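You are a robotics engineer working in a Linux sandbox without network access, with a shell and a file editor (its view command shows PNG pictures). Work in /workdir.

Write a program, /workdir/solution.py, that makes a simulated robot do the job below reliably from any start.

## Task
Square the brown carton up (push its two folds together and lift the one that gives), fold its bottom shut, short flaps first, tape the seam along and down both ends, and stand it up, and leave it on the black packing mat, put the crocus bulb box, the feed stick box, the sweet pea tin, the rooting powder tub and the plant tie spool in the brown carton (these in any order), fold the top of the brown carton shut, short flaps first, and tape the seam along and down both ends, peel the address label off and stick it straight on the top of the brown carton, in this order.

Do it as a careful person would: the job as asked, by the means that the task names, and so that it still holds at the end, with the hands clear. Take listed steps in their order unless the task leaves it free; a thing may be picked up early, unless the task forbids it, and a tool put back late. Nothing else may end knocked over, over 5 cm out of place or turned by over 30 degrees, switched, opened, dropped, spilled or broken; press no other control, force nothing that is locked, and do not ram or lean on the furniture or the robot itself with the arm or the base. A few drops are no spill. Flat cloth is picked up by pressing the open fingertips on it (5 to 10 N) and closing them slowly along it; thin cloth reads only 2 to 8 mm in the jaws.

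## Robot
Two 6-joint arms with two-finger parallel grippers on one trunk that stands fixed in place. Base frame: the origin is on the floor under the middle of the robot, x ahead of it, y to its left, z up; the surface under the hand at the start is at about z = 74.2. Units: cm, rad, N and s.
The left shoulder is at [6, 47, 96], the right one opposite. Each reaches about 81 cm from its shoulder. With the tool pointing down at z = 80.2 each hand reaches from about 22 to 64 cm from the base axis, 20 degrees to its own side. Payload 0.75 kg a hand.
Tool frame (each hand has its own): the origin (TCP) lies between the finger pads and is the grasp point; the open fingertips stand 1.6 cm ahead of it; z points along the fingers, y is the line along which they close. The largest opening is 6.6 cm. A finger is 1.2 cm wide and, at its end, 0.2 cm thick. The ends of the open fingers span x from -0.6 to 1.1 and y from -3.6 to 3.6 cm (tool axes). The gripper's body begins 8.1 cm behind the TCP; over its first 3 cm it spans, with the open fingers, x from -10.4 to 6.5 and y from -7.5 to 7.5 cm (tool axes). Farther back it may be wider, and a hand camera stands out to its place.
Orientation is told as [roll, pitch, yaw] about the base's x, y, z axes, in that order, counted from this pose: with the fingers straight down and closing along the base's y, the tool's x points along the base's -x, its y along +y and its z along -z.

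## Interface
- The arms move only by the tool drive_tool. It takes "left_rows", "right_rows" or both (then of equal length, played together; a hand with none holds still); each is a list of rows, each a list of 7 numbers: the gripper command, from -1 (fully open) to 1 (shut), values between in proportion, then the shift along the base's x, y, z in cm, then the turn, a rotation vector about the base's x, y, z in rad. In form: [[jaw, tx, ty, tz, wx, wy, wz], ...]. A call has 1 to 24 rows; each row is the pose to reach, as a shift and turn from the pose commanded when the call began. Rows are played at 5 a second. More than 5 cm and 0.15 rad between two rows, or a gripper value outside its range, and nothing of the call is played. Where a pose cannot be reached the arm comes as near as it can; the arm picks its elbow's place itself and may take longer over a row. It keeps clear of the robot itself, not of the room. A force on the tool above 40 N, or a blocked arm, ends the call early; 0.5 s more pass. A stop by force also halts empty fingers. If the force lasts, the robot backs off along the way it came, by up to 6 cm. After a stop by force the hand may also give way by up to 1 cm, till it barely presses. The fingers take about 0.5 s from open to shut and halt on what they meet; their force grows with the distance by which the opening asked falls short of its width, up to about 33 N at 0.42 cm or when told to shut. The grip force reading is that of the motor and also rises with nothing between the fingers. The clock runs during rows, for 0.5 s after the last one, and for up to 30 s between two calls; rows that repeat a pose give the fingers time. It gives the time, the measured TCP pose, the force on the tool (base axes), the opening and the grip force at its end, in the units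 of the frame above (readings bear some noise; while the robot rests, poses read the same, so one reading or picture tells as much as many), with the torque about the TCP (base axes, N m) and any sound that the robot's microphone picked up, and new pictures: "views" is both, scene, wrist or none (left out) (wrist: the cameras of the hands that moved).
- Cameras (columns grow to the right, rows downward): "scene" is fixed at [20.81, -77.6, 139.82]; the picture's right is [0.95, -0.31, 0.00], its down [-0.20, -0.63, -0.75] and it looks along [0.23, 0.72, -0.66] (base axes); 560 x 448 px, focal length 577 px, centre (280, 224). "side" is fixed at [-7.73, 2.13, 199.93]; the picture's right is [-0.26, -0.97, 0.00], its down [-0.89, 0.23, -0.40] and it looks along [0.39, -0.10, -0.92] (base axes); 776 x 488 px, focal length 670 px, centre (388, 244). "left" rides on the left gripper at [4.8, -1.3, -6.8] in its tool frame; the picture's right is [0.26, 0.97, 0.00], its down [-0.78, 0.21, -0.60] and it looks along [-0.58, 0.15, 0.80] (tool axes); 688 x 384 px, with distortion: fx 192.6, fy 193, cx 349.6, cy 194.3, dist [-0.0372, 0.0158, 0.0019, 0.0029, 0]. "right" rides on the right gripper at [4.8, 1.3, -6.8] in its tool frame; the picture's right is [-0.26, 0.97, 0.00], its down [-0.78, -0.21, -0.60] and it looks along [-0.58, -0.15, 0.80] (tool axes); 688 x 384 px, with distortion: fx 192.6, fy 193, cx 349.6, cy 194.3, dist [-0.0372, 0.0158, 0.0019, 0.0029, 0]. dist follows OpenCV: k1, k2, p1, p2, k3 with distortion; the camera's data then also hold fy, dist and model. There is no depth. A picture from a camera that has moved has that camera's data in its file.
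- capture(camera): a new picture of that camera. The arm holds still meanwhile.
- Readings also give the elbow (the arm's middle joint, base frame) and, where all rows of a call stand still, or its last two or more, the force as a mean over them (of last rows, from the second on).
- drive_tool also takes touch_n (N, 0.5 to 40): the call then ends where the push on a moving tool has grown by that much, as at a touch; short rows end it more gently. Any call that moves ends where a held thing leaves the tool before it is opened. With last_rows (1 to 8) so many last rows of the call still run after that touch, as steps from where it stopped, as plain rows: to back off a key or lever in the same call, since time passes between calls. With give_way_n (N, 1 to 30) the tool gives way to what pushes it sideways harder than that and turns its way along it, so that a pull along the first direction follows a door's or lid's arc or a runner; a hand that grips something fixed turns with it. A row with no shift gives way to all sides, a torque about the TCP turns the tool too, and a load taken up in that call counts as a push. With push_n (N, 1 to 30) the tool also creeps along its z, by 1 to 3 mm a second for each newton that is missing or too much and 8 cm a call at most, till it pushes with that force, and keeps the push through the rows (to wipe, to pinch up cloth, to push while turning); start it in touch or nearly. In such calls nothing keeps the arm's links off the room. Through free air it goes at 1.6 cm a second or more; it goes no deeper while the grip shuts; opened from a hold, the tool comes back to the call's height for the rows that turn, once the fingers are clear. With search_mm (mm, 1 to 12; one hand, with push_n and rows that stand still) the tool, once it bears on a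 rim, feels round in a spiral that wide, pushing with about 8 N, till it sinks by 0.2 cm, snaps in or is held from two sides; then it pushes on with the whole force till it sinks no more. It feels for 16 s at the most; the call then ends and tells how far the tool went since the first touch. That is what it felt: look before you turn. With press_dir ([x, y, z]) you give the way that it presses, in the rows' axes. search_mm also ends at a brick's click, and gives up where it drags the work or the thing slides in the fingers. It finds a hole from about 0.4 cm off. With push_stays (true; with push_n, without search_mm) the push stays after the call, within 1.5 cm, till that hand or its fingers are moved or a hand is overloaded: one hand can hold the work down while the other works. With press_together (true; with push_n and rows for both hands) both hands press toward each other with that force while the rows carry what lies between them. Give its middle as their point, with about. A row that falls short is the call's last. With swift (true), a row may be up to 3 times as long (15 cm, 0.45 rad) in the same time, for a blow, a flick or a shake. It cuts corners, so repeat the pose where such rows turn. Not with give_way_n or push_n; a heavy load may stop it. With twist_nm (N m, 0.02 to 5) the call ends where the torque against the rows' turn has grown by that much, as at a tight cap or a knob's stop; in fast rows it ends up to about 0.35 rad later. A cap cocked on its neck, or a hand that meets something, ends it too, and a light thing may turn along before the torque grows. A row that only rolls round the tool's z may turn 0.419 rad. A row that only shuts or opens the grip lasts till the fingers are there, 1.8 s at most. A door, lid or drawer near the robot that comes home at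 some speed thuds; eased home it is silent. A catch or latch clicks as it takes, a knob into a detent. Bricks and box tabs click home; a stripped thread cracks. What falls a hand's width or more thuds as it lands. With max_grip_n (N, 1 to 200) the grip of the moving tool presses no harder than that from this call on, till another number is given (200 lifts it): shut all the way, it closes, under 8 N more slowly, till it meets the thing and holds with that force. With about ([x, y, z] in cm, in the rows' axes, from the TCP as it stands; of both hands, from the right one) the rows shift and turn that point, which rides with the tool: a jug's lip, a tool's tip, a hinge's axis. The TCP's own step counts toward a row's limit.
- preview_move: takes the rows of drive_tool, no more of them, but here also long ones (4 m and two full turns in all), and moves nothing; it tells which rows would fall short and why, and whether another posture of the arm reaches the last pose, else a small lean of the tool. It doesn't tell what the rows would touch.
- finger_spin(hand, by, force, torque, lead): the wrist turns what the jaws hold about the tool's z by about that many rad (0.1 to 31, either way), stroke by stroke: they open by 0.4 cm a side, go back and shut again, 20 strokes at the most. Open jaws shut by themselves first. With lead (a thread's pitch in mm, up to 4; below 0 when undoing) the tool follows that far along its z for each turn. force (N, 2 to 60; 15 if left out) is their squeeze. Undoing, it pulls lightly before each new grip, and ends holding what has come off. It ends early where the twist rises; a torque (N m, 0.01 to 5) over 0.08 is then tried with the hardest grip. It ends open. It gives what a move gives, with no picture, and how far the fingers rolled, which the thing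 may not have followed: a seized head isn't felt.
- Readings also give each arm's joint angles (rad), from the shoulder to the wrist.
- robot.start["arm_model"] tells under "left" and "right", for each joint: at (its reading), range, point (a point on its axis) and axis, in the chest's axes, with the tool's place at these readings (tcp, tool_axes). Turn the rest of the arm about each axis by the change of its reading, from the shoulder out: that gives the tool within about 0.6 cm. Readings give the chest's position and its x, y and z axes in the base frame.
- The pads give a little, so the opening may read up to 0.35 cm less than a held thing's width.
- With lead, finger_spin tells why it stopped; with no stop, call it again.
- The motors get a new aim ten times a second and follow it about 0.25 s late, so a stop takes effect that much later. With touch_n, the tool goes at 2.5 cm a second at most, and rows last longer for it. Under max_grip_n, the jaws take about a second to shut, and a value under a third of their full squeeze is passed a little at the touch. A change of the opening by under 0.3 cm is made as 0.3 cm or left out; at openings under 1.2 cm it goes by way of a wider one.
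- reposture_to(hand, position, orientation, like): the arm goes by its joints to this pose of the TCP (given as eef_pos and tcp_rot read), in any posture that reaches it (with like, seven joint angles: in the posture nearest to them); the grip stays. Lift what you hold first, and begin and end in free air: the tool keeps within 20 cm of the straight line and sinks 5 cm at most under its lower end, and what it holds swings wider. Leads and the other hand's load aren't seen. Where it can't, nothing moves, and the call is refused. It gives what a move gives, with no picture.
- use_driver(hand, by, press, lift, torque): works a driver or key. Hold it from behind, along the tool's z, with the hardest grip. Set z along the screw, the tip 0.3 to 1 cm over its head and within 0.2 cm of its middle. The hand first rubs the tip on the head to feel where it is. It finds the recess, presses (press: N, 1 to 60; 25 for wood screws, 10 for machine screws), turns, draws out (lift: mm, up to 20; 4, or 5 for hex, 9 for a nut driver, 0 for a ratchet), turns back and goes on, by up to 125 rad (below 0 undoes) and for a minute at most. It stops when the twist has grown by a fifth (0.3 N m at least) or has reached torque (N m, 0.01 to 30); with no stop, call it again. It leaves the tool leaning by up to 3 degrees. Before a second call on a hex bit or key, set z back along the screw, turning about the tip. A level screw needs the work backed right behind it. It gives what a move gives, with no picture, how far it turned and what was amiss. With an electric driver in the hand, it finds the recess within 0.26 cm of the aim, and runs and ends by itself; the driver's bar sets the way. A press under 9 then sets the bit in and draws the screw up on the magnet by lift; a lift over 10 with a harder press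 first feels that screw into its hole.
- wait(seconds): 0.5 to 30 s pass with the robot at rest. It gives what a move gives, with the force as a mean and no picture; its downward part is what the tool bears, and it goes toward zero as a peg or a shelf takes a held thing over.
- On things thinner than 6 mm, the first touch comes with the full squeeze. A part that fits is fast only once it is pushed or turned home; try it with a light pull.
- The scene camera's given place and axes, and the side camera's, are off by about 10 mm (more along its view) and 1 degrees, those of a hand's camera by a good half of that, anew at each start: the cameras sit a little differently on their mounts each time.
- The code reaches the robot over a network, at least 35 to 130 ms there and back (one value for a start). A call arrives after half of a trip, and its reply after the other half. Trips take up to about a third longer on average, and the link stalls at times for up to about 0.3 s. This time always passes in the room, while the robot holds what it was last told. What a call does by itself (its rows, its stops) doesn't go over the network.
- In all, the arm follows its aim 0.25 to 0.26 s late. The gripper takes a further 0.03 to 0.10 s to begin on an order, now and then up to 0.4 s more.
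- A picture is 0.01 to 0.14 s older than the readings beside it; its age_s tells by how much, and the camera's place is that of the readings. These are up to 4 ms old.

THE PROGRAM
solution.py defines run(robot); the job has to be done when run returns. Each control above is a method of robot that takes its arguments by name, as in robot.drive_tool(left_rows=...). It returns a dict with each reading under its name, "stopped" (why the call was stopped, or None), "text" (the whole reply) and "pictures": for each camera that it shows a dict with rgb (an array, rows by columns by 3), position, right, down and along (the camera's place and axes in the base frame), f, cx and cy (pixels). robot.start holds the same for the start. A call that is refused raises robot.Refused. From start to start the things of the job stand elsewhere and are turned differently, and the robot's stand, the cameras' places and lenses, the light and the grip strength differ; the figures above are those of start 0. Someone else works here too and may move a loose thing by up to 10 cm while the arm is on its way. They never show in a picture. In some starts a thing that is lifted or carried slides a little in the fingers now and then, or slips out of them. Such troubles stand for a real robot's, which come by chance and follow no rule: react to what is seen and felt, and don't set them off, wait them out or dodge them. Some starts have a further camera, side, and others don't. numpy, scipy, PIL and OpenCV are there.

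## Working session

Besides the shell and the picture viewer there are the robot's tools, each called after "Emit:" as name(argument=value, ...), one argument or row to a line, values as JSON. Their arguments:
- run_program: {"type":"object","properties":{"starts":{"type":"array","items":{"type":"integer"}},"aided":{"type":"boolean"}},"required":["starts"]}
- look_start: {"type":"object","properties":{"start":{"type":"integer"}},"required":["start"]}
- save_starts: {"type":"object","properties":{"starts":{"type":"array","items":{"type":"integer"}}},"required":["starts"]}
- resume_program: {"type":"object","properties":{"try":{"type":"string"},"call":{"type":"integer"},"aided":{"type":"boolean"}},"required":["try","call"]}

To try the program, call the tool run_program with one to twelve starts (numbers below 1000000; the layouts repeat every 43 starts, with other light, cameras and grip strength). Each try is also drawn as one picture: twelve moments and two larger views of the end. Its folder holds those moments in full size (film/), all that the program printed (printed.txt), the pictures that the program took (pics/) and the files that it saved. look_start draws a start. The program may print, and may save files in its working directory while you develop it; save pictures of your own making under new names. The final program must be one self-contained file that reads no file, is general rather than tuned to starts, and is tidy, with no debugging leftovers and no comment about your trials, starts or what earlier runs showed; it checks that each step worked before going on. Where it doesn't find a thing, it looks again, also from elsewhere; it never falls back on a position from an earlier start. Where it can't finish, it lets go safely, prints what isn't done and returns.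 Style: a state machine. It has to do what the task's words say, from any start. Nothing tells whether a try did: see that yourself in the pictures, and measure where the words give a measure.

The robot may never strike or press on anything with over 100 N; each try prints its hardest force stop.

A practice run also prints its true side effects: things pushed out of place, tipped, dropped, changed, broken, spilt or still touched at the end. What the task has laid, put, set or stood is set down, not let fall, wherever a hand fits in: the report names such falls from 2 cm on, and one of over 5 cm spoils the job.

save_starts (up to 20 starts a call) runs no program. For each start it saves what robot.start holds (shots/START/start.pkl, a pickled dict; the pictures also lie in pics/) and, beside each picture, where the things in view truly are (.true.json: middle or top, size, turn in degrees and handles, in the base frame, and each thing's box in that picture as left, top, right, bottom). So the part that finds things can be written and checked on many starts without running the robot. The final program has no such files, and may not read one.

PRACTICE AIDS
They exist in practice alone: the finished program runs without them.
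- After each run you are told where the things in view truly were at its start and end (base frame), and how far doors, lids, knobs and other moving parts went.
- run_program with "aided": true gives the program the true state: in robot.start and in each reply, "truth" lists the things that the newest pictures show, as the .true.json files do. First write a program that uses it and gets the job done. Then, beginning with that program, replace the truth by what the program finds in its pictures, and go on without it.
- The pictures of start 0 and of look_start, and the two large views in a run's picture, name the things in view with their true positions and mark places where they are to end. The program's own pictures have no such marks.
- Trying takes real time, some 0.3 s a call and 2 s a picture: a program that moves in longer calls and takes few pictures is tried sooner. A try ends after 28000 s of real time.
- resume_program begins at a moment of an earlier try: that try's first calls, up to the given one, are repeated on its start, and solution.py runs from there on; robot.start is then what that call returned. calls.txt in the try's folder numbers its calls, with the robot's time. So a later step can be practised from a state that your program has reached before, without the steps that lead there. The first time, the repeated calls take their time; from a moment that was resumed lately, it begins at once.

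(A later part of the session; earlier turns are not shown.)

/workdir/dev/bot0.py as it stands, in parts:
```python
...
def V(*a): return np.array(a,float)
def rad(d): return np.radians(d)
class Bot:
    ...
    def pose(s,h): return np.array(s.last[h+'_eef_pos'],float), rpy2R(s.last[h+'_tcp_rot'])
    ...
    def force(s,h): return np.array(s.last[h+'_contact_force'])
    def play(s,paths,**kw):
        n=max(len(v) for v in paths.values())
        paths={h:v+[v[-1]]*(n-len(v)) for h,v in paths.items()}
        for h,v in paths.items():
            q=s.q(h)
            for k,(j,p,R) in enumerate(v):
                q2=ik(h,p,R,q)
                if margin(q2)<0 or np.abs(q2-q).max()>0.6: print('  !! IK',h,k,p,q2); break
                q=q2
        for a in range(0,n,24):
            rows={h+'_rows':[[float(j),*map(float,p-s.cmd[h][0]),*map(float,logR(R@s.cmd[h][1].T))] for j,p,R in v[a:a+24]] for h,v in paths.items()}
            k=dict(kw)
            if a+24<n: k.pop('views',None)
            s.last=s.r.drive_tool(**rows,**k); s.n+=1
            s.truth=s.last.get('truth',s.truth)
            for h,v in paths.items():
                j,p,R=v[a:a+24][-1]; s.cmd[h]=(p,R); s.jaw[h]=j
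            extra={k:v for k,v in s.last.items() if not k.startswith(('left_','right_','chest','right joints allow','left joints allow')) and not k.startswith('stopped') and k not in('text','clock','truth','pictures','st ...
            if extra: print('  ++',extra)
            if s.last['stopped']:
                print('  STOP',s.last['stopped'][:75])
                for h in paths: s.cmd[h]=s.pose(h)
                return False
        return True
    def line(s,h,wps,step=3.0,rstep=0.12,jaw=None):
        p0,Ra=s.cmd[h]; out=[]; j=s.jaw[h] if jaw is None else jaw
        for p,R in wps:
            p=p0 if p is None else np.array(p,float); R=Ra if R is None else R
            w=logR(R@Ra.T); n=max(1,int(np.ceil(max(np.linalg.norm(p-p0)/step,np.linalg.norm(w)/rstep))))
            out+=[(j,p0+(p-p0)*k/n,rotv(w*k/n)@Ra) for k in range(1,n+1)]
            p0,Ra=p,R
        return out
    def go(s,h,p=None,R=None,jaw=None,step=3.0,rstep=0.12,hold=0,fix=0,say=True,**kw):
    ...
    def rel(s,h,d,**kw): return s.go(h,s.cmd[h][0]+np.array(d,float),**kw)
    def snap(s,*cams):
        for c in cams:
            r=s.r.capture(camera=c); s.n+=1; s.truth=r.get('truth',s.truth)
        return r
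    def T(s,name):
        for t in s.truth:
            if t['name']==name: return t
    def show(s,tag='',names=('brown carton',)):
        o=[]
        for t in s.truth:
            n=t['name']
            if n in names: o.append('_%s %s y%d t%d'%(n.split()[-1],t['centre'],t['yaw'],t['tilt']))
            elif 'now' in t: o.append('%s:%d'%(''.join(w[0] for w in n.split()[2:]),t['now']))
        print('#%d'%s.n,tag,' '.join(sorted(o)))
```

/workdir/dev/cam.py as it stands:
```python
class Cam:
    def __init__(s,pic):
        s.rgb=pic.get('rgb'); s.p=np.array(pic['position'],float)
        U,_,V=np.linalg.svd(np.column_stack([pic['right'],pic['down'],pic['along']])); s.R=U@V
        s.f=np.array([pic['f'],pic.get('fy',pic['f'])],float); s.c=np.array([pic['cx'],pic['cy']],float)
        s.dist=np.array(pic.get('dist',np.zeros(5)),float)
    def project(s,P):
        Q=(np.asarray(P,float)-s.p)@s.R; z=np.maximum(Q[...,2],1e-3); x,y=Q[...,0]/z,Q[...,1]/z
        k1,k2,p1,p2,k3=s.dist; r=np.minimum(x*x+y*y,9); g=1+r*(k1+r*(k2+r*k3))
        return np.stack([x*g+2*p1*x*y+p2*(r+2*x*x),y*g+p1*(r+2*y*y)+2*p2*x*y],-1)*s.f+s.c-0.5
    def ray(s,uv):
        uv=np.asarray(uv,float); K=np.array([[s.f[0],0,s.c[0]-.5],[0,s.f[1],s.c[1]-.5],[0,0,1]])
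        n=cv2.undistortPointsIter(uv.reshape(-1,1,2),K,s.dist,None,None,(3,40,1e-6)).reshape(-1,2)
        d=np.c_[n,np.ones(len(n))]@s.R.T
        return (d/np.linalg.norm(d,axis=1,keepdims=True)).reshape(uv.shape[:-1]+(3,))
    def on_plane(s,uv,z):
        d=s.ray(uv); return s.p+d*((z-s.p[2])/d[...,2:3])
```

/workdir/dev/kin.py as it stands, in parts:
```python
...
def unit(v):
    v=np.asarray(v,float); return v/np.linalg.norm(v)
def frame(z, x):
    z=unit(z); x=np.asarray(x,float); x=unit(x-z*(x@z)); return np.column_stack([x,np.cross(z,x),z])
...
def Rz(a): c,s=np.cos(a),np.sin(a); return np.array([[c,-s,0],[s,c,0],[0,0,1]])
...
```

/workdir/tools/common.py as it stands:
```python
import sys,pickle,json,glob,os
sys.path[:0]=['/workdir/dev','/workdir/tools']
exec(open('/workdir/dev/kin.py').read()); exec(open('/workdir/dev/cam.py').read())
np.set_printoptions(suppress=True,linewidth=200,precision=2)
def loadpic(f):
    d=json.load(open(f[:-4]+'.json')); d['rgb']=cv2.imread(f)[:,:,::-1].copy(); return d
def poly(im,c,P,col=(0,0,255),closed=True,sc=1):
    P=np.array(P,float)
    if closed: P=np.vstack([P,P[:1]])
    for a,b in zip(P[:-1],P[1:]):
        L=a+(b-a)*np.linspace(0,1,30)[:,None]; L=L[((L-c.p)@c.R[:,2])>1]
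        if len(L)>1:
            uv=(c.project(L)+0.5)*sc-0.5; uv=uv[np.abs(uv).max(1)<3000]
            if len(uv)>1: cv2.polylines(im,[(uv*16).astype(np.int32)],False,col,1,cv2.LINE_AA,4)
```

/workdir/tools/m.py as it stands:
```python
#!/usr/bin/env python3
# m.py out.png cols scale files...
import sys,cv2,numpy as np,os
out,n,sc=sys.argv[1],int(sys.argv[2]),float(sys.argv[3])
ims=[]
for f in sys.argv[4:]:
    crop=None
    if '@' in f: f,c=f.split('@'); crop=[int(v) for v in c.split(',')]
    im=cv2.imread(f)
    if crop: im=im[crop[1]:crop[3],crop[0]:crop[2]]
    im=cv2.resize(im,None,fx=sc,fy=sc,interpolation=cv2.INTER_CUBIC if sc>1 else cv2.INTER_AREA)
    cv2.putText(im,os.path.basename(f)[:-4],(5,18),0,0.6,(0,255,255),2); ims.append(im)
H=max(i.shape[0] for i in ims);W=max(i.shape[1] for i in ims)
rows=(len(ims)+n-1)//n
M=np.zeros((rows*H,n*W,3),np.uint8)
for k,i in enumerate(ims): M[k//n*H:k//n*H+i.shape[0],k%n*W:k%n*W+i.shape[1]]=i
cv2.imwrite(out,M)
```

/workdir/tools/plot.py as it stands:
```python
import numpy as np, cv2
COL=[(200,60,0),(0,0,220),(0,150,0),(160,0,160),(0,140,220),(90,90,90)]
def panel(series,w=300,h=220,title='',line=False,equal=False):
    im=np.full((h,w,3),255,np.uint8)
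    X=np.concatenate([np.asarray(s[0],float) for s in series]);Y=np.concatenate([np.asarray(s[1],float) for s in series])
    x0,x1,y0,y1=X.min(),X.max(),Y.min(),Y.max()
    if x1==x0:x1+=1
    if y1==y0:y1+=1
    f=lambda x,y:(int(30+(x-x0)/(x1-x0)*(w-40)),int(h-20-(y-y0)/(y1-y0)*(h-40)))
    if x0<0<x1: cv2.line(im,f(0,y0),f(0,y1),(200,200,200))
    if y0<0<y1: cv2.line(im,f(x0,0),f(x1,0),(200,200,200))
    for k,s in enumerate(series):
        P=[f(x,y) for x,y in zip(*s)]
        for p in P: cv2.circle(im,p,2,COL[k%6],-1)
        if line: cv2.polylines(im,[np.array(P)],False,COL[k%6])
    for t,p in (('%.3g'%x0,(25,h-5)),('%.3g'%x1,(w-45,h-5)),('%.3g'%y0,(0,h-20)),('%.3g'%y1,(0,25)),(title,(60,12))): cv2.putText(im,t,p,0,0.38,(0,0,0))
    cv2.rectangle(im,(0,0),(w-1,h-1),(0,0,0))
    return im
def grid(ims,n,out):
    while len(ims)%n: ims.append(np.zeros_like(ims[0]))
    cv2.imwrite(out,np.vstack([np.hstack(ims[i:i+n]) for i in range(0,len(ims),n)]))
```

Emit:
run_program(
  starts=[0],
  aided=true,
)

```text
start 0: the program ran to its end; ended at 34 s after 27 calls; force stops 0; side effects: none; picture: runs/008_start0/film.png
truly, at the start (base frame, cm): brown carton middle [38.5, -14.5, 74.4], turned -90.0 degrees; black packing mat top [38.5, -22.0, 74.2], turned 90.0 degrees; crocus bulb box middle [30.7, 15.2, 76.0], turned -66.0 degrees; brown carton inside top [34.0, -14.5, 82.0], turned -90.0 degrees; feed stick box middle [43.2, 7.0, 75.2], turned 80.0 degrees; sweet pea tin middle [52.8, 13.8, 75.1], turned -177.0 degrees; rooting powder tub middle [55.6, 5.7, 76.0], turned -179.0 degrees; plant tie spool middle [54.8, -19.5, 76.2], turned -24.0 degrees; address label middle [61.5, -32.0, 81.5], turned -90.0 degrees; hanging planter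 middle [57.0, 26.0, 121.1], turned 90.0 degrees; brown carton back wall middle [38.5, -29.5, 75.3], turned to 178.0 degrees (shut 90.0, open 0.0); brown carton back bottom flap middle [29.6, -29.5, 75.3], turned to 0.0 degrees (shut 90.0, open 0.0); brown carton left wall middle [38.5, -11.0, 75.0], turned to 2.0 degrees (shut 90.0, open 0.0); brown carton front bottom flap middle [29.6, -14.5, 74.4], turned to 0.0 degrees (shut 90.0, open 0.0); brown carton left bottom flap middle [30.0, -11.0, 75.0], turned to 0.0 degrees (shut 90.0, open 0.0); brown carton right wall middle [38.5, -33.0, 74.6], turned to 2.0 degrees (shut 90.0, open 0.0)
truly, at the end (base frame, cm): brown carton middle [38.4, -11.4, 74.4], turned -88.0 degrees; black packing mat top [38.5, -22.0, 74.2], turned 90.0 degrees; crocus bulb box middle [30.7, 15.2, 76.0], turned -66.0 degrees; brown carton inside top [33.9, -11.5, 82.0], turned -88.0 degrees; feed stick box middle [43.2, 7.0, 75.2], turned 80.0 degrees; sweet pea tin middle [52.8, 13.8, 75.1], turned -177.0 degrees; rooting powder tub middle [55.6, 5.7, 76.0], turned -179.0 degrees; plant tie spool middle [54.8, -19.5, 76.2], turned -24.0 degrees; address label middle [61.5, -32.0, 81.5], turned -90.0 degrees; brown carton left wall middle [38.3, -7.9, 75.0], turned to 2.0 degrees (shut 90.0, open 0.0); brown carton right wall middle [38.9, -29.9, 74.6], turned to 2.0 degrees (shut 90.0, open 0.0); brown carton left bottom flap middle [29.8, -8.1, 75.0], turned to 0.0 degrees (shut 90.0, open 0.0); brown carton left top flap middle [46.8, -7.7, 75.0], turned to 0.0 degrees (shut 90.0, open 0.0); brown carton right bottom flap middle [30.4, -30.1, 74.6], turned to -0.0 degrees (shut 90.0, open 0.0); brown carton front bottom flap middle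 [29.5, -11.7, 74.4], turned to 0.0 degrees (shut 90.0, open 0.0); brown carton back wall middle [38.8, -26.4, 75.3], turned to 178.0 degrees (shut 90.0, open 0.0)
truly, parts that move: brown carton back wall turns from 90 (shut) to 0 (open) degrees: 178 at the start, 178 to 178 on the way, 178 at the end; brown carton back bottom flap turns from 90 (shut) to 0 (open) degrees: 0 at the start, 0 to 0 on the way, 0 at the end; brown carton left wall turns from 90 (shut) to 0 (open) degrees: 2 at the start, 2 to 2 on the way, 2 at the end; brown carton front bottom flap turns from 90 (shut) to 0 (open) degrees: 0 at the start, 0 to 0 on the way, 0 at the end; brown carton left bottom flap turns from 90 (shut) to 0 (open) degrees: 0 at the start, 0 to 0 on the way, 0 at the end; brown carton right wall turns from 90 (shut) to 0 (open) degrees: 2 at the start, 2 to 2 on the way, 2 at the end; brown carton left top flap turns from 90 (shut) to 0 (open) degrees: 0 at the start, 0 to 0 on the way, 0 at the end; brown carton front top flap turns from 90 (shut) to 0 (open) degrees: 0 at the start, 0 to 0 on the way, 0 at the end
-11.5  18.7   4.7] [ 37.83 -40.81  75.92] [-4.6 -1.1  2.1] 0 2.0
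  !! IK left 0 [38.46 -3.83 77.64] [ 1.    1.26  0.38 -0.    1.5  -0.57]
  ++ {'left hand out of reach, approached as far as the arm can': 'row 3 (row 3: joint 2 at its end (1 is at the shoulder); short by 0.4 cm and 0.0 rad)'}
[38.86 -4.11 79.05] [-1.4  2.   2.3] [ 37.84 -40.44  75.96] [-4.2 -2.5  1.4] 0 2.0
  !! IK left 0 [38.46 -4.43 77.64] None
  ++ {'left hand out of reach, approached as far as the arm can': 'row 3 (row 3: joint 2 at its end (1 is at the shoulder); short by 0.4 cm and 0.0 rad)'}
[38.72 -4.17 79.37] [-13.3  20.5   5.5] [ 37.79 -40.    75.96] [-4.5 -2.4  2.8] 0 2.0
  !! IK left 0 [38.46 -5.03 77.64] None
  ++ {'left hand out of reach, approached as far as the arm can': 'row 3 (row 3: joint 2 at its end (1 is at the shoulder); short by 0.4 cm and 0.0 rad)'}
[38.66 -4.41 78.83] [-0.5  1.7  3.7] [ 37.92 -39.53  75.95] [-4.9 -2.1  1.7] 0 2.0
  !! IK left 0 [38.46 -5.63 77.64] None
  ++ {'left hand out of reach, approached as far as the arm can': 'row 2 (row 2: joint 2 at its end (1 is at the shoulder); short by 0.3 cm and 0.0 rad)'}
[38.59 -4.51 79.29] [-12.8  20.    4.4] [ 37.92 -39.2   75.96] [-5.2 -3.3  1.8] 0 2.0
  !! IK left 0 [38.46 -6.23 77.64] None
  ++ {'left hand out of reach, approached as far as the arm can': 'row 3 (row 3: joint 2 at its end (1 is at the shoulder); short by 0.4 cm and 0.0 rad)'}
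[38.61 -5.06 80.23] [-8.2 11.8  6.7] [ 37.94 -38.8   75.88] [-4.2 -2.6  2.7] 0 2.0
  !! IK left 0 [38.46 -6.83 77.64] None
  ++ {'left hand out of reach, approached as far as the arm can': 'row 3 (row 3: joint 2 at its end (1 is at the shoulder); short by 0.4 cm and 0.0 rad)'}
[38.25 -4.92 78.68] [-0.1 -0.9  2.6] [ 37.87 -38.29  75.92] [-4.8 -2.5  2.5] 0 2.0
#23 right at [ 37.61 -38.21  76.33] err [-0.69 -1.54 -0.57] [-1.  2. -0.] F [-0.8 -1.6 -4.2] w 5.29
#23  _carton [38.4, -11.4, 74.4] y-88 t0 bw:178 fbf:0 lbf:0 ltf:0 lw:2 rbf:0 rw:2
#24 right at [ 37.54 -37.92  77.22] err [-0.76 -1.45 -0.68] [-1.  2. -0.] F [-1.5 -1.5 -4.5] w 5.29
#24  _carton [38.4, -11.4, 74.4] y-88 t0 bw:178 fbf:0 lbf:0 ltf:0 lw:2 rbf:0 rw:2
#25 right at [ 37.6  -37.87  78.31] err [-0.7  -1.6  -0.59] [-1.  2. -0.] F [-0.4 -0.4 -3.5] w 5.29
#25  _carton [38.4, -11.4, 74.4] y-88 t0 bw:178 fbf:0 lbf:0 ltf:0 lw:2 rbf:0 rw:2
#26 right at [ 37.59 -37.63  79.34] err [-0.71 -1.56 -0.56] [-1.  2. -0.] F [-0.7 -0.7 -4.2] w 5.29
#26  _carton [38.4, -11.4, 74.4] y-88 t0 bw:178 fbf:0 lbf:0 ltf:0 lw:2 rbf:0 rw:2
```

```bash
cd /workdir; cat > dev/e5.py <<'E'
def look_from(cam_pos, target, xdir, side='right',up=0.45):
    s=1 if side=='right' else -1
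    c=np.array([4.8,1.3*s,-6.8])
    al=np.array([-0.58,-0.15*s,0.80]); dn=np.array([-0.78,-0.21*s,-0.60])
    v=unit(al-up*dn)
    w=unit(np.array(target,float)-cam_pos)
    x=np.array([1.,0,0]); x=unit(x-v*(x@v)); A=np.column_stack([x,np.cross(v,x),v])
    R=frame(w,xdir)@A.T
    return np.array(cam_pos)-R@c,R
def run(robot):
    b=Bot(robot)
    P=V(30,5,88)
    b.go('left',P,frame(-Z,-X),jaw=1,fix=1)
    p,R=look_from(V(30,-12,92),P+[0,0,4],-Z)
    b.go('right',p+[0,0,0],R,fix=1); b.snap('right')
    b.go('left',P,frame(-Z,-Y),jaw=1,fix=1); b.snap('right')
    b.go('left',P,frame(-Z,-Y),jaw=-1,hold=4); b.snap('right')
    b.go('left',P,frame(-Z,-X),jaw=-1,fix=1); b.snap('right')
    b.go('right',jaw=1,hold=4); b.snap('right')
E
./mk dev/e5.py
```

```text
(no output)
```

Emit:
run_program(
  starts=[0],
  aided=true,
)

```text
start 0: the program ran to its end; ended at 21 s after 15 calls; force stops 0; side effects: none; picture: runs/009_start0/film.png
truly, at the start (base frame, cm): brown carton middle [38.5, -14.5, 74.4], turned -90.0 degrees; black packing mat top [38.5, -22.0, 74.2], turned 90.0 degrees; crocus bulb box middle [30.7, 15.2, 76.0], turned -66.0 degrees; brown carton inside top [34.0, -14.5, 82.0], turned -90.0 degrees; feed stick box middle [43.2, 7.0, 75.2], turned 80.0 degrees; sweet pea tin middle [52.8, 13.8, 75.1], turned -177.0 degrees; rooting powder tub middle [55.6, 5.7, 76.0], turned -179.0 degrees; plant tie spool middle [54.8, -19.5, 76.2], turned -24.0 degrees; address label middle [61.5, -32.0, 81.5], turned -90.0 degrees; hanging planter middle [57.0, 26.0, 121.1], turned 90.0 degrees; brown carton back wall middle [38.5, -29.5, 75.3], turned to 178.0 degrees (shut 90.0, open 0.0); brown carton back bottom flap middle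 [29.6, -29.5, 75.3], turned to 0.0 degrees (shut 90.0, open 0.0); brown carton left wall middle [38.5, -11.0, 75.0], turned to 2.0 degrees (shut 90.0, open 0.0); brown carton front bottom flap middle [29.6, -14.5, 74.4], turned to 0.0 degrees (shut 90.0, open 0.0); brown carton left bottom flap middle [30.0, -11.0, 75.0], turned to 0.0 degrees (shut 90.0, open 0.0); brown carton right wall middle [38.5, -33.0, 74.6], turned to 2.0 degrees (shut 90.0, open 0.0)
truly, at the end (base frame, cm): brown carton middle [38.5, -14.5, 74.4], turned -90.0 degrees; black packing mat top [38.5, -22.0, 74.2], turned 90.0 degrees; crocus bulb box middle [30.7, 15.2, 76.0], turned -66.0 degrees; brown carton inside top [34.0, -14.5, 82.0], turned -90.0 degrees; feed stick box middle [43.2, 7.0, 75.2], turned 80.0 degrees; sweet pea tin middle [52.8, 13.8, 75.1], turned -177.0 degrees; rooting powder tub middle [55.6, 5.7, 76.0], turned -179.0 degrees; plant tie spool middle [54.8, -19.5, 76.2], turned -24.0 degrees; address label middle [61.5, -32.0, 81.5], turned -90.0 degrees; brown carton left bottom flap middle [30.0, -11.0, 75.0], turned to 0.0 degrees (shut 90.0, open 0.0); brown carton left wall middle [38.5, -11.0, 75.0], turned to 2.0 degrees (shut 90.0, open 0.0); brown carton front bottom flap middle [29.6, -14.5, 74.4], turned to 0.0 degrees (shut 90.0, open 0.0); brown carton left top flap middle [47.0, -11.0, 75.0], turned to 0.0 degrees (shut 90.0, open 0.0); brown carton front top flap middle [47.4, -14.5, 74.4], turned to 0.0 degrees (shut 90.0, open 0.0); brown carton back bottom flap middle [29.6, -29.5, 75.3], turned to 0.0 degrees (shut 90.0, open 0.0); brown carton back wall middle [38.5, -29.5, 75.3], turned to 178.0 degrees (shut 90.0, open 0.0)
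truly, parts that move: brown carton back wall turns from 90 (shut) to 0 (open) degrees: 178 at the start, 178 to 178 on the way, 178 at the end; brown carton back bottom flap turns from 90 (shut) to 0 (open) degrees: 0 at the start, 0 to 0 on the way, 0 at the end; brown carton left wall turns from 90 (shut) to 0 (open) degrees: 2 at the start, 2 to 2 on the way, 2 at the end; brown carton front bottom flap turns from 90 (shut) to 0 (open) degrees: 0 at the start, 0 to 0 on the way, 0 at the end; brown carton left bottom flap turns from 90 (shut) to 0 (open) degrees: 0 at the start, 0 to 0 on the way, 0 at the end; brown carton right wall turns from 90 (shut) to 0 (open) degrees: 2 at the start, 2 to 2 on the way, 2 at the end; brown carton left top flap turns from 90 (shut) to 0 (open) degrees: 0 at the start, 0 to 0 on the way, 0 at the end; brown carton front top flap turns from 90 (shut) to 0 (open) degrees: 0 at the start, 0 to 0 on the way, 0 at the end
#2 left at [29.97  5.21 87.66] err [-0.03  0.21 -0.34] [0. 0. 0.] F [-3.1  5.   1.1] w 0.0
#4 right at [31.01 -4.29 95.35] err [0.06 0.   0.09] [ 0. -0.  0.] F [-4.3 -4.1  2.1] w 6.61
#7 left at [29.91  4.75 88.05] err [-0.09 -0.25  0.05] [ 0. -0.  0.] F [0.3 1.3 0.3] w 0.0
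#9 left at [29.95  5.35 88.09] err [-0.05  0.35  0.09] [ 2. -1.  0.] F [-2.7  5.8 -0.2] w 6.61
#12 left at [29.79  5.19 87.6 ] err [-0.21  0.19 -0.4 ] [ 1.  0. -0.] F [ 0.6 -2.6 -3.1] w 6.61
#14 right at [31.28 -4.15 95.41] err [-0.16 -0.04 -0.04] [-0.  1.  1.] F [-2.3 -1.8  1.6] w 0.0
```

```bash
cd /workdir; cat > tmp/t.py <<'E'
exec(open('/workdir/tools/common.py').read())
fs=sorted(glob.glob('runs/009_start0/pics/*_right.png'))[1:]
from plot import grid
ims=[]
for f in fs[:4]:
    c=Cam(loadpic(f))
    # rectify on the plane y=5
    xs=np.arange(18,42,1/18.);zs=np.arange(108,84,-1/18.)
    G=np.stack([*np.meshgrid(xs,zs)],-1); P=np.stack([G[...,0],np.full(G.shape[:2],5.),G[...,1]],-1)
    uv=c.project(P).astype(np.float32)
    im=cv2.remap(c.rgb[:,:,::-1],uv[...,0],uv[...,1],cv2.INTER_CUBIC)
    im=(255*(im/255.)**0.6).astype(np.uint8)
    for k in range(0,24,2):
        cv2.line(im,(k*18,0),(k*18,8),(0,0,255));cv2.line(im,(0,k*18),(8,k*18),(0,0,255))
    ims.append(im)
grid(ims,4,'tmp/a.png')
E
python3 tmp/t.py
```

```text
(no output)
```

View /workdir/tmp/a.png

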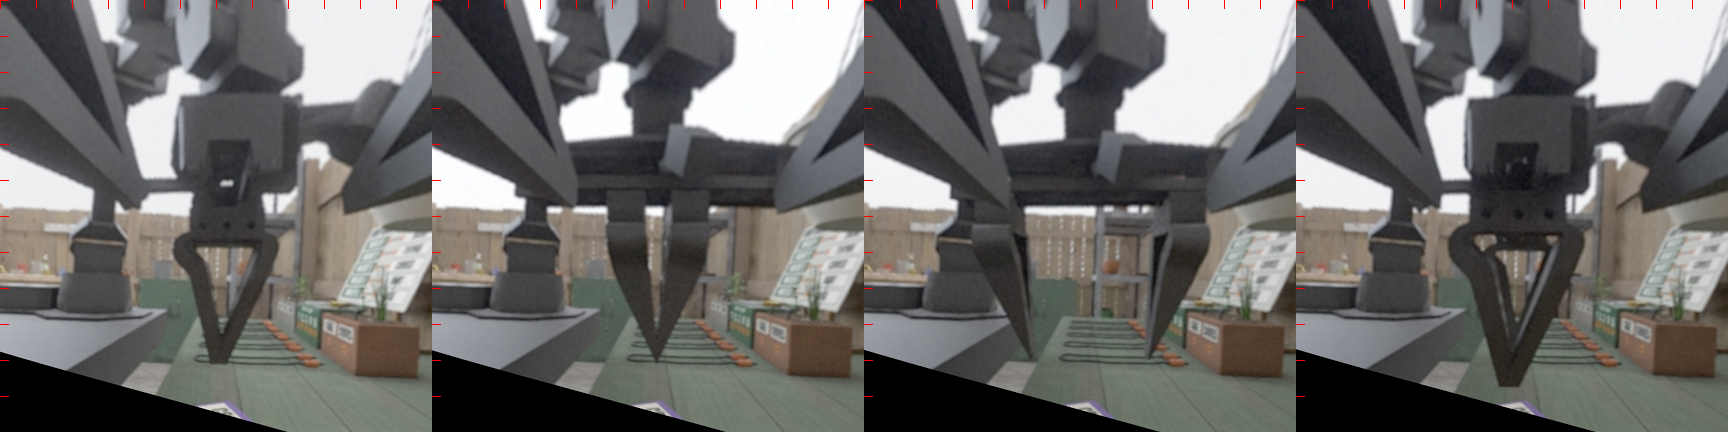

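```bash
cd /workdir; cat > dev/e4.py <<'E'
def run(robot):
    b=Bot(robot)
    TIP=1.6
    RLf=lambda a: frame([0,-np.sin(rad(a)),-np.cos(rad(a))],[0,1,0])
    RRf=lambda a: frame([0,np.sin(rad(a)),-np.cos(rad(a))],[0,1,0])
    RR=RRf(11); RL=RLf(21)
    tipL=V(38.5,-2.0,74.2); tipR=V(38.2,-42.2,74.2)
    b.go('left',tipL+[0,0,12]-RL[:,2]*TIP,RL,jaw=-0.6,say=0)
    b.go('right',tipR+[0,0,12]-RR[:,2]*TIP,RR,jaw=-0.6,say=0)
    b.go('left',tipL+[0,0,2]-RL[:,2]*TIP,RL,fix=2,say=0)
    b.go('right',tipR+[0,0,2]-RR[:,2]*TIP,RR,fix=2,say=0)
    b.rel('left',[0,0,-4],touch_n=5,step=0.5)
    b.rel('right',[0,0,-4],touch_n=5,step=0.5)
    b.snap('side'); b.show()
    b.rel('left',[0,-1,0],say=0); b.rel('right',[0,1,0],say=0)
    for i in range(7):
        b.play({'left':b.line('left',[(b.cmd['left'][0]+[0,-0.6,0],None)],0.2),'right':b.line('right',[(b.cmd['right'][0]+[0,0.6,0],None)],0.2)})
        print(b.pose('left')[0],b.force('left'),b.pose('right')[0],b.force('right'),b.T('brown carton')['tilt'],b.T('brown carton left wall')['now'])
        if b.last['stopped'] or b.force('right')[1]<-28: break
    b.snap('left','right')
    for i in range(4):
        b.rel('right',[0,0.1,1.0],step=0.3); b.show()
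    b.snap('scene')
E
./mk dev/e4.py
```

```text
(no output)
```

Emit:
run_program(
  starts=[0],
  aided=true,
)

```text
start 0: the program ran to its end; ended at 36 s after 27 calls; force stops 1, the hardest at 40 N; side effects: sw carton left is still touched; picture: runs/010_start0/film.png
truly, at the start (base frame, cm): brown carton middle [38.5, -14.5, 74.4], turned -90.0 degrees; black packing mat top [38.5, -22.0, 74.2], turned 90.0 degrees; crocus bulb box middle [30.7, 15.2, 76.0], turned -66.0 degrees; brown carton inside top [34.0, -14.5, 82.0], turned -90.0 degrees; feed stick box middle [43.2, 7.0, 75.2], turned 80.0 degrees; sweet pea tin middle [52.8, 13.8, 75.1], turned -177.0 degrees; rooting powder tub middle [55.6, 5.7, 76.0], turned -179.0 degrees; plant tie spool middle [54.8, -19.5, 76.2], turned -24.0 degrees; address label middle [61.5, -32.0, 81.5], turned -90.0 degrees; hanging planter middle [57.0, 26.0, 121.1], turned 90.0 degrees; brown carton back wall middle [38.5, -29.5, 75.3], turned to 178.0 degrees (shut 90.0, open 0.0); brown carton back bottom flap middle [29.6, -29.5, 75.3], turned to 0.0 degrees (shut 90.0, open 0.0); brown carton left wall middle [38.5, -11.0, 75.0], turned to 2.0 degrees (shut 90.0, open 0.0); brown carton front bottom flap middle [29.6, -14.5, 74.4], turned to 0.0 degrees (shut 90.0, open 0.0); brown carton left bottom flap middle [30.0, -11.0, 75.0], turned to 0.0 degrees (shut 90.0, open 0.0); brown carton right wall middle [38.5, -33.0, 74.6], turned to 2.0 degrees (shut 90.0, open 0.0)
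truly, at the end (base frame, cm): brown carton middle [39.8, -14.7, 74.4], turned -92.0 degrees; black packing mat top [38.5, -22.0, 74.2], turned 90.0 degrees; crocus bulb box middle [30.7, 15.2, 76.0], turned -66.0 degrees; brown carton inside top [35.3, -14.5, 82.0], turned -92.0 degrees; feed stick box middle [43.2, 7.0, 75.2], turned 80.0 degrees; sweet pea tin middle [52.8, 13.8, 75.1], turned -177.0 degrees; rooting powder tub middle [55.6, 5.7, 76.0], turned -179.0 degrees; plant tie spool middle [54.8, -19.5, 76.2], turned -24.0 degrees; address label middle [61.5, -32.0, 81.5], turned -90.0 degrees; brown carton left wall middle [39.9, -11.2, 75.0], turned to 2.0 degrees (shut 90.0, open 0.0); brown carton right wall middle [39.2, -33.2, 74.6], turned to 2.0 degrees (shut 90.0, open 0.0); brown carton left top flap middle [48.4, -11.5, 75.0], turned to 0.0 degrees (shut 90.0, open 0.0); brown carton left bottom flap middle [31.4, -10.9, 75.0], turned to 0.0 degrees (shut 90.0, open 0.0); red tape gun middle [42.9, -50.9, 76.9], turned 4.0 degrees; brown carton right bottom flap middle [30.7, -32.9, 74.6], turned to -0.0 degrees (shut 90.0, open 0.0); brown carton back wall middle [39.3, -29.7, 75.3], turned to 178.0 degrees (shut 90.0, open 0.0)
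truly, parts that move: brown carton back wall turns from 90 (shut) to 0 (open) degrees: 178 at the start, 178 to 178 on the way, 178 at the end; brown carton back bottom flap turns from 90 (shut) to 0 (open) degrees: 0 at the start, 0 to 0 on the way, 0 at the end; brown carton left wall turns from 90 (shut) to 0 (open) degrees: 2 at the start, 2 to 2 on the way, 2 at the end; brown carton front bottom flap turns from 90 (shut) to 0 (open) degrees: 0 at the start, 0 to 0 on the way, 0 at the end; brown carton left bottom flap turns from 90 (shut) to 0 (open) degrees: 0 at the start, 0 to 0 on the way, 0 at the end; brown carton right wall turns from 90 (shut) to 0 (open) degrees: 2 at the start, 2 to 2 on the way, 2 at the end; brown carton left top flap turns from 90 (shut) to 0 (open) degrees: 0 at the start, 0 to 0 on the way, 0 at the end; brown carton front top flap turns from 90 (shut) to 0 (open) degrees: 0 at the start, 0 to 0 on the way, 0 at the end
  STOP stopped in row 5 (left hand): the force on the tool changed by as much as w
#9 left at [38.41 -1.22 76.13] err [-0.14  0.47  2.79] [ 0.  2. -1.] F [ 2.3 -0.7  2. ] w 5.33
  STOP stopped in row 6 (right hand): the force on the tool changed by as much as 
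#10 right at [ 38.21 -42.75  75.99] err [-0.27 -0.11  2.78] [-1. -0. -0.] F [ 2.9 -0.3 -0.6] w 5.26
#11  _carton [38.5, -14.5, 74.4] y-90 t0 lbf:0 ltf:0 lw:2 rbf:0 rtf:0 rw:2
[38.6  -2.41 76.44] [-6.3 10.6  3.9] [ 38.06 -41.47  76.  ] [ 0.1 -1.6  0.8] 0 2.0
[38.85 -2.77 76.53] [-7.  12.6  4.1] [ 38.09 -41.43  76.  ] [ 0.8 -5.3 -1.3] 0 2.0
[39.02 -2.89 76.53] [-9.4 19.7  9.2] [ 38.09 -41.52  75.98] [-3.7 -9.2  2.2] 0 2.0
[39.25 -2.97 76.49] [-11.1  24.8  11.5] [ 38.1  -41.62  75.98] [ -3.7 -15.7   6.1] 0 2.0
[39.72 -3.09 76.47] [-12.8  29.8  15.1] [ 38.19 -41.7   75.96] [ -3.8 -21.6   7.2] 0 2.0
[40.16 -3.43 76.62] [-12.4  28.9  16.1] [ 38.26 -41.66  75.97] [ -6.9 -23.4   4.6] 0 2.0
  ++ {'stops so far': '1, the hardest at 40 N'}
  STOP stopped in row 3 (left hand): the force on the tool passed its limit at 40 
[40.51 -3.51 76.69] [ 6.7 -7.1  2.7] [ 38.29 -41.65  75.97] [ 1.8 -0.4  1.8] 0 2.0
  ++ {'stops so far': '1, the hardest at 40 N'}
#23 right at [ 38.18 -41.68  76.66] err [-0.11 -0.13 -0.31] [-0.  0.  0.] F [ 3.3 -0.6 -5.1] w 5.29
#23  _carton [39.8, -14.7, 74.4] y-92 t0 bw:178 lbf:0 ltf:0 lw:2 rbf:0 rw:2
  ++ {'stops so far': '1, the hardest at 40 N'}
#24 right at [ 38.09 -41.69  77.51] err [-0.2  -0.24 -0.46] [-0.  1.  0.] F [ 2.1 -0.7 -4.9] w 5.29
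#24  _carton [39.8, -14.7, 74.4] y-92 t0 bw:178 lbf:0 ltf:0 lw:2 rbf:0 rw:2
  ++ {'stops so far': '1, the hardest at 40 N'}
#25 right at [ 37.95 -41.64  78.47] err [-0.34 -0.29 -0.5 ] [-0.  1.  0.] F [ 0.4 -1.  -3.6] w 5.29
#25  _carton [39.8, -14.7, 74.4] y-92 t0 bw:178 lbf:0 ltf:0 lw:2 rbf:0 rw:2
  ++ {'stops so far': '1, the hardest at 40 N'}
#26 right at [ 37.85 -41.52  79.51] err [-0.44 -0.27 -0.46] [-0.  1.  0.] F [-0.4 -0.9 -4.1] w 5.29
#26  _carton [39.8, -14.7, 74.4] y-92 t0 bw:178 lbf:0 ltf:0 lw:2 rbf:0 rw:2
```

```bash
cd /workdir; python3 - <<'E'
s=open('dev/bot0.py').read()
s=s.replace("not k.startswith('stopped')","not k.startswith('stop')").replace("print('  STOP',s.last['stopped'][:75])","'as much as was asked' in s.last['stopped'] or print('  STOP',s.last['stopped'][:95])")
open('dev/bot0.py','w').write(s)
E
cat > dev/e4.py <<'E'
def run(robot):
    b=Bot(robot)
    TIP=1.6
    b.snap('side')
    for la,ra,F,hR in [(21,11,22,0),(28,18,22,0),(14,4,22,0),(28,4,22,0),(21,11,22,0.8)]:
        t=b.T('brown carton'); a=rad(t['yaw']+90); Rc=Rz(a); c=V(*t['centre'][:2],74.2)
        u=Rc@Y
        RL=Rc@frame([0,-np.sin(rad(la)),-np.cos(rad(la))],[0,1,0])
        RR=Rc@frame([0,np.sin(rad(ra)),-np.cos(rad(ra))],[0,1,0])
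        tipL=c+u*12.3; tipR=c-u*27.7
        b.go('left',tipL+[0,0,4]-RL[:,2]*TIP,RL,jaw=-0.6,say=0)
        b.go('right',tipR+[0,0,4]-RR[:,2]*TIP,RR,jaw=-0.6,say=0)
        b.go('left',tipL+[0,0,2]-RL[:,2]*TIP,RL,fix=1,say=0)
        b.go('right',tipR+[0,0,2]-RR[:,2]*TIP,RR,fix=1,say=0)
        b.rel('left',[0,0,-4],touch_n=5,step=0.5,say=0)
        b.rel('right',[0,0,-4],touch_n=5,step=0.5,say=0)
        if hR: b.rel('right',[0,0,hR],fix=2,say=0)
        b.rel('left',-u-0.3*Z,say=0); b.rel('right',u,say=0)
        for i in range(12):
            b.play({'left':b.line('left',[(b.cmd['left'][0]-0.4*u,None)],0.2),'right':b.line('right',[(b.cmd['right'][0]+0.4*u,None)],0.2)})
            if b.last['stopped'] or b.force('left')[1]-b.force('right')[1]>2*F: break
        print((la,ra,hR),b.pose('left')[0],b.force('left'),b.pose('right')[0],b.force('right'))
        o=[]
        for i in range(4):
            b.rel('right',[0,0.1,0.8],step=0.3,say=0); o.append((b.T('brown carton')['tilt'],(b.T('brown carton left wall')or b.T('brown carton right wall'))['now'],round(b.force('right')[1])))
        print(o)
        if o[-1][1]>5: break
        b.rel('right',-u*4-Z*2,say=0); b.rel('left',u*3,say=0)
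        b.rel('right',Z*3,say=0); b.rel('left',Z*3,say=0)
    b.snap('scene')
E
./mk dev/e4.py
```

```text
(no output)
```

Emit:
run_program(
  starts=[21],
  aided=true,
)

```text
start 21: the program ran to its end; ended at 159 s after 135 calls; force stops 1, the hardest at 40 N; side effects: none; picture: runs/011_start21/film.png
truly, at the start (base frame, cm): brown carton middle [38.5, 0.5, 74.4], turned -90.0 degrees; black packing mat top [38.5, -7.0, 74.2], turned 90.0 degrees; crocus bulb box middle [33.4, 27.2, 76.0], turned -89.0 degrees; brown carton inside top [34.0, 0.5, 82.0], turned -90.0 degrees; feed stick box middle [42.5, 24.8, 75.2], turned -70.0 degrees; sweet pea tin middle [54.4, 19.2, 75.1], turned -37.0 degrees; rooting powder tub middle [56.6, 27.4, 76.0], turned -85.0 degrees; plant tie spool middle [56.5, 3.4, 76.0], turned 29.0 degrees; address label middle [61.5, -17.0, 81.5], turned -90.0 degrees; hanging planter middle [57.0, 41.0, 121.1], turned 90.0 degrees; brown carton front bottom flap middle [29.6, 0.5, 74.4], turned to 0.0 degrees (shut 90.0, open 0.0); brown carton back bottom flap middle [29.6, -14.5, 75.3], turned to 0.0 degrees (shut 90.0, open 0.0); brown carton left wall middle [38.5, 4.0, 75.0], turned to 2.0 degrees (shut 90.0, open 0.0); brown carton left bottom flap middle [30.0, 4.0, 75.0], turned to 0.0 degrees (shut 90.0, open 0.0); brown carton back wall middle [38.5, -14.5, 75.3], turned to 178.0 degrees (shut 90.0, open 0.0); brown carton left top flap middle [47.0, 4.0, 75.0], turned to 0.0 degrees (shut 90.0, open 0.0)
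truly, at the end (base frame, cm): brown carton middle [39.4, -4.8, 74.4], turned -94.0 degrees; black packing mat top [38.5, -7.0, 74.2], turned 90.0 degrees; crocus bulb box middle [33.4, 27.2, 76.0], turned -89.0 degrees; brown carton inside top [35.0, -4.5, 82.0], turned -94.0 degrees; feed stick box middle [42.5, 24.8, 75.2], turned -70.0 degrees; sweet pea tin middle [54.4, 19.2, 75.1], turned -37.0 degrees; rooting powder tub middle [56.6, 27.4, 76.0], turned -85.0 degrees; plant tie spool middle [56.5, 3.4, 76.0], turned 29.0 degrees; address label middle [61.5, -17.0, 81.5], turned -90.0 degrees; brown carton back wall middle [38.5, -19.8, 75.3], turned to 178.0 degrees (shut 90.0, open 0.0); brown carton left wall middle [39.6, -1.3, 75.0], turned to 2.0 degrees (shut 90.0, open 0.0); brown carton back bottom flap middle [29.6, -19.2, 75.3], turned to 0.1 degrees (shut 90.0, open 0.0); brown carton back top flap middle [47.4, -20.3, 75.3], turned to 0.1 degrees (shut 90.0, open 0.0); brown carton left bottom flap middle [31.2, -0.8, 75.0], turned to 0.0 degrees (shut 90.0, open 0.0); red tape gun middle [43.1, -37.3, 76.9], turned 0.0 degrees; brown carton left top flap middle [48.1, -1.8, 75.0], turned to 0.0 degrees (shut 90.0, open 0.0)
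truly, parts that move: brown carton front bottom flap turns from 90 (shut) to 0 (open) degrees: 0 at the start, 0 to 0 on the way, 0 at the end; brown carton back bottom flap turns from 90 (shut) to 0 (open) degrees: 0 at the start, 0 to 0.1 on the way, 0.1 at the end; brown carton left wall turns from 90 (shut) to 0 (open) degrees: 2 at the start, 2 to 2 on the way, 2 at the end; brown carton left bottom flap turns from 90 (shut) to 0 (open) degrees: 0 at the start, 0 to 0 on the way, 0 at the end; brown carton back wall turns from 90 (shut) to 0 (open) degrees: 178 at the start, 178 to 178 on the way, 178 at the end; brown carton left top flap turns from 90 (shut) to 0 (open) degrees: 0 at the start, 0 to 0 on the way, 0 at the end; brown carton front top flap turns from 90 (shut) to 0 (open) degrees: 0 at the start, 0 to 0.2 on the way, 0.2 at the end; brown carton back top flap turns from 90 (shut) to 0 (open) degrees: 0 at the start, 0 to 0.1 on the way, 0.1 at the end
  STOP stopped in row 2 (left hand): the force on the tool passed its limit at 40 N (the readings are 
(21, 11, 0) [39.22 12.62 76.27] [-0.5 -0.6  5.4] [ 38.4  -26.28  75.92] [ 1.8 -0.1 -0.9]
[(1, 2.0, 0), (0, 2.0, 0), (0, 2.0, 0), (0, 2.0, 0)]
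(28, 18, 0) [41.06 13.07 76.16] [-11.4  24.7  15.9] [ 38.2  -25.99  75.82] [-13.1 -21.   14.2]
[(0, 2.0, -17), (1, 2.0, -15), (1, 2.0, -15), (3, 2.0, -16)]
(14, 4, 0) [41.46 11.59 76.11] [-15.5  26.3  17.7] [ 38.17 -26.88  75.77] [-13.2 -21.8  14.5]
[(0, 2.0, -19), (1, 2.0, -16), (1, 2.0, -16), (2, 2.0, -16)]
(28, 4, 0) [41.86 11.3  76.18] [-6.9 23.8 14. ] [ 37.85 -27.65  75.83] [-15.8 -25.3  18.6]
[(0, 2.0, -23), (0, 2.0, -19), (1, 2.0, -19), (3, 2.0, -19)]
(21, 11, 0.8) [40.97  6.79 76.24] [-7.  10.7  6.5] [ 38.16 -23.54  77.13] [-5.3 -4.4  3. ]
[(0, 2.0, -1), (0, 2.0, -1), (0, 2.0, -1), (0, 2.0, -2)]
```

```bash
cd /workdir; cat > dev/e5.py <<'E'
def run(robot):
    b=Bot(robot)
    b.go('right',V(30,-30,100),say=0)
    R=frame([np.sin(rad(20)),0,-np.cos(rad(20))],-X)
    b.go('left',V(31,-3.5,82),R,fix=1,say=0)
    b.go('left',V(30,-3.5,77.6),R,fix=1); b.snap('left')
    b.go('left',V(26.5,-6,77.3),R,fix=1); b.snap('left')
    b.go('left',V(26.5,8,77.3),R,fix=1); b.snap('left')
    R=frame([0,-np.sin(rad(25)),-np.cos(rad(25))],Y)
    b.go('left',V(34,10,84),R,say=0)
    b.go('left',V(34,12,77.3),R,fix=1); b.snap('left')
    b.go('left',V(30,30,100),say=0)
    R=frame([0,np.sin(rad(25)),-np.cos(rad(25))],-Y)
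    b.go('right',V(32,-22,85),R,say=0)
    b.go('right',V(32,-24,77.6),R,fix=1); b.snap('right')
    b.go('right',V(20,-24,85),frame([-0.3,0,-1],X),fix=1); b.snap('right')
E
./mk dev/e5.py
```

```text
(no output)
```

Emit:
run_program(
  starts=[21],
  aided=true,
)

```text
start 21: the program ran to its end; ended at 33 s after 24 calls; force stops 0; side effects: none; picture: runs/012_start21/film.png
truly, at the start (base frame, cm): brown carton middle [38.5, 0.5, 74.4], turned -90.0 degrees; black packing mat top [38.5, -7.0, 74.2], turned 90.0 degrees; crocus bulb box middle [33.4, 27.2, 76.0], turned -89.0 degrees; brown carton inside top [34.0, 0.5, 82.0], turned -90.0 degrees; feed stick box middle [42.5, 24.8, 75.2], turned -70.0 degrees; sweet pea tin middle [54.4, 19.2, 75.1], turned -37.0 degrees; rooting powder tub middle [56.6, 27.4, 76.0], turned -85.0 degrees; plant tie spool middle [56.5, 3.4, 76.0], turned 29.0 degrees; address label middle [61.5, -17.0, 81.5], turned -90.0 degrees; hanging planter middle [57.0, 41.0, 121.1], turned 90.0 degrees; brown carton front bottom flap middle [29.6, 0.5, 74.4], turned to 0.0 degrees (shut 90.0, open 0.0); brown carton back bottom flap middle [29.6, -14.5, 75.3], turned to 0.0 degrees (shut 90.0, open 0.0); brown carton left wall middle [38.5, 4.0, 75.0], turned to 2.0 degrees (shut 90.0, open 0.0); brown carton left bottom flap middle [30.0, 4.0, 75.0], turned to 0.0 degrees (shut 90.0, open 0.0); brown carton back wall middle [38.5, -14.5, 75.3], turned to 178.0 degrees (shut 90.0, open 0.0); brown carton left top flap middle [47.0, 4.0, 75.0], turned to 0.0 degrees (shut 90.0, open 0.0)
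truly, at the end (base frame, cm): black packing mat top [38.5, -7.0, 74.2], turned 90.0 degrees; crocus bulb box middle [33.4, 27.2, 76.0], turned -89.0 degrees; brown carton inside top [32.2, 11.2, 82.0], turned -104.0 degrees; feed stick box middle [42.8, 25.3, 75.2], turned -66.0 degrees; sweet pea tin middle [54.4, 19.2, 75.1], turned -37.0 degrees; rooting powder tub middle [56.6, 27.4, 76.0], turned -85.0 degrees; plant tie spool middle [56.5, 3.4, 76.0], turned 29.0 degrees; address label middle [61.5, -17.0, 81.5], turned -90.0 degrees; brown carton right bottom flap middle [23.8, -5.8, 74.6], turned to -0.1 degrees (shut 90.0, open 0.0); brown carton right wall middle [32.0, -7.9, 74.6], turned to 2.0 degrees (shut 90.0, open 0.0); brown carton back bottom flap middle [24.3, -2.3, 75.3], turned to 0.5 degrees (shut 90.0, open 0.0); brown carton back wall middle [32.9, -4.5, 75.3], turned to 178.0 degrees (shut 90.0, open 0.0); hanging planter middle [57.0, 41.0, 121.1], turned 90.0 degrees; red tape gun middle [42.9, -35.8, 76.9], turned 5.0 degrees; brown carton back top flap middle [41.5, -6.6, 75.3], turned to 0.0 degrees (shut 90.0, open 0.0); brown carton left bottom flap middle [29.2, 15.5, 75.0], turned to 0.0 degrees (shut 90.0, open 0.0)
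truly, parts that move: brown carton front bottom flap turns from 90 (shut) to 0 (open) degrees: 0 at the start, 0 to 0.1 on the way, 0.1 at the end; brown carton back bottom flap turns from 90 (shut) to 0 (open) degrees: 0 at the start, 0 to 0.5 on the way, 0.5 at the end; brown carton left wall turns from 90 (shut) to 0 (open) degrees: 2 at the start, 2 to 2 on the way, 2 at the end; brown carton left bottom flap turns from 90 (shut) to 0 (open) degrees: 0 at the start, 0 to 0 on the way, 0 at the end; brown carton back wall turns from 90 (shut) to 0 (open) degrees: 178 at the start, 178 to 178 on the way, 178 at the end; brown carton left top flap turns from 90 (shut) to 0 (open) degrees: 0 at the start, 0 to 0 on the way, 0 at the end; brown carton front top flap turns from 90 (shut) to 0 (open) degrees: 0 at the start, 0 to 0 on the way, 0 at the end; brown carton back top flap turns from 90 (shut) to 0 (open) degrees: 0 at the start, 0 to 0 on the way, 0 at the end
#5 left at [30.22 -3.16 77.53] err [ 0.22  0.34 -0.07] [ 0. -0.  0.] F [-1.3 10.   4.2] w 6.59
  ++ {'left hand out of reach, approached as far as the arm can': "row 1 (row 1: the arm would meet the robot's body; short by 1.0 cm and 0.017 rad)"}
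#8 left at [27.18 -5.37 77.51] err [0.68 0.63 0.21] [ 0. -1.  0.] F [-1.6  9.3  6.3] w 6.57
#11 left at [26.8   8.66 77.44] err [0.3  0.66 0.14] [ 0. -1.  1.] F [0.6 2.9 1.2] w 6.59
#15 left at [34.33 12.37 77.27] err [ 0.33  0.37 -0.03] [-0.  0. -0.] F [0.5 1.3 2.8] w 6.59
#20 right at [ 32.08 -24.04  77.53] err [ 0.08 -0.04 -0.07] [ 0.  0. -0.] F [1.2 1.  3.4] w 6.59
#23 right at [ 20.19 -23.82  85.22] err [0.19 0.18 0.22] [ 0. -0.  0.] F [ 2.4  1.1 -2.9] w 6.59
```

```bash
cd /workdir/runs/012_start21/pics; ../../../tools/m.py /workdir/tmp/a.png 2 1.3 $(for f in $(ls 0*.png | tail -n 6); do echo $f@40,0,640,260; done)
```

```text
(no output)
```

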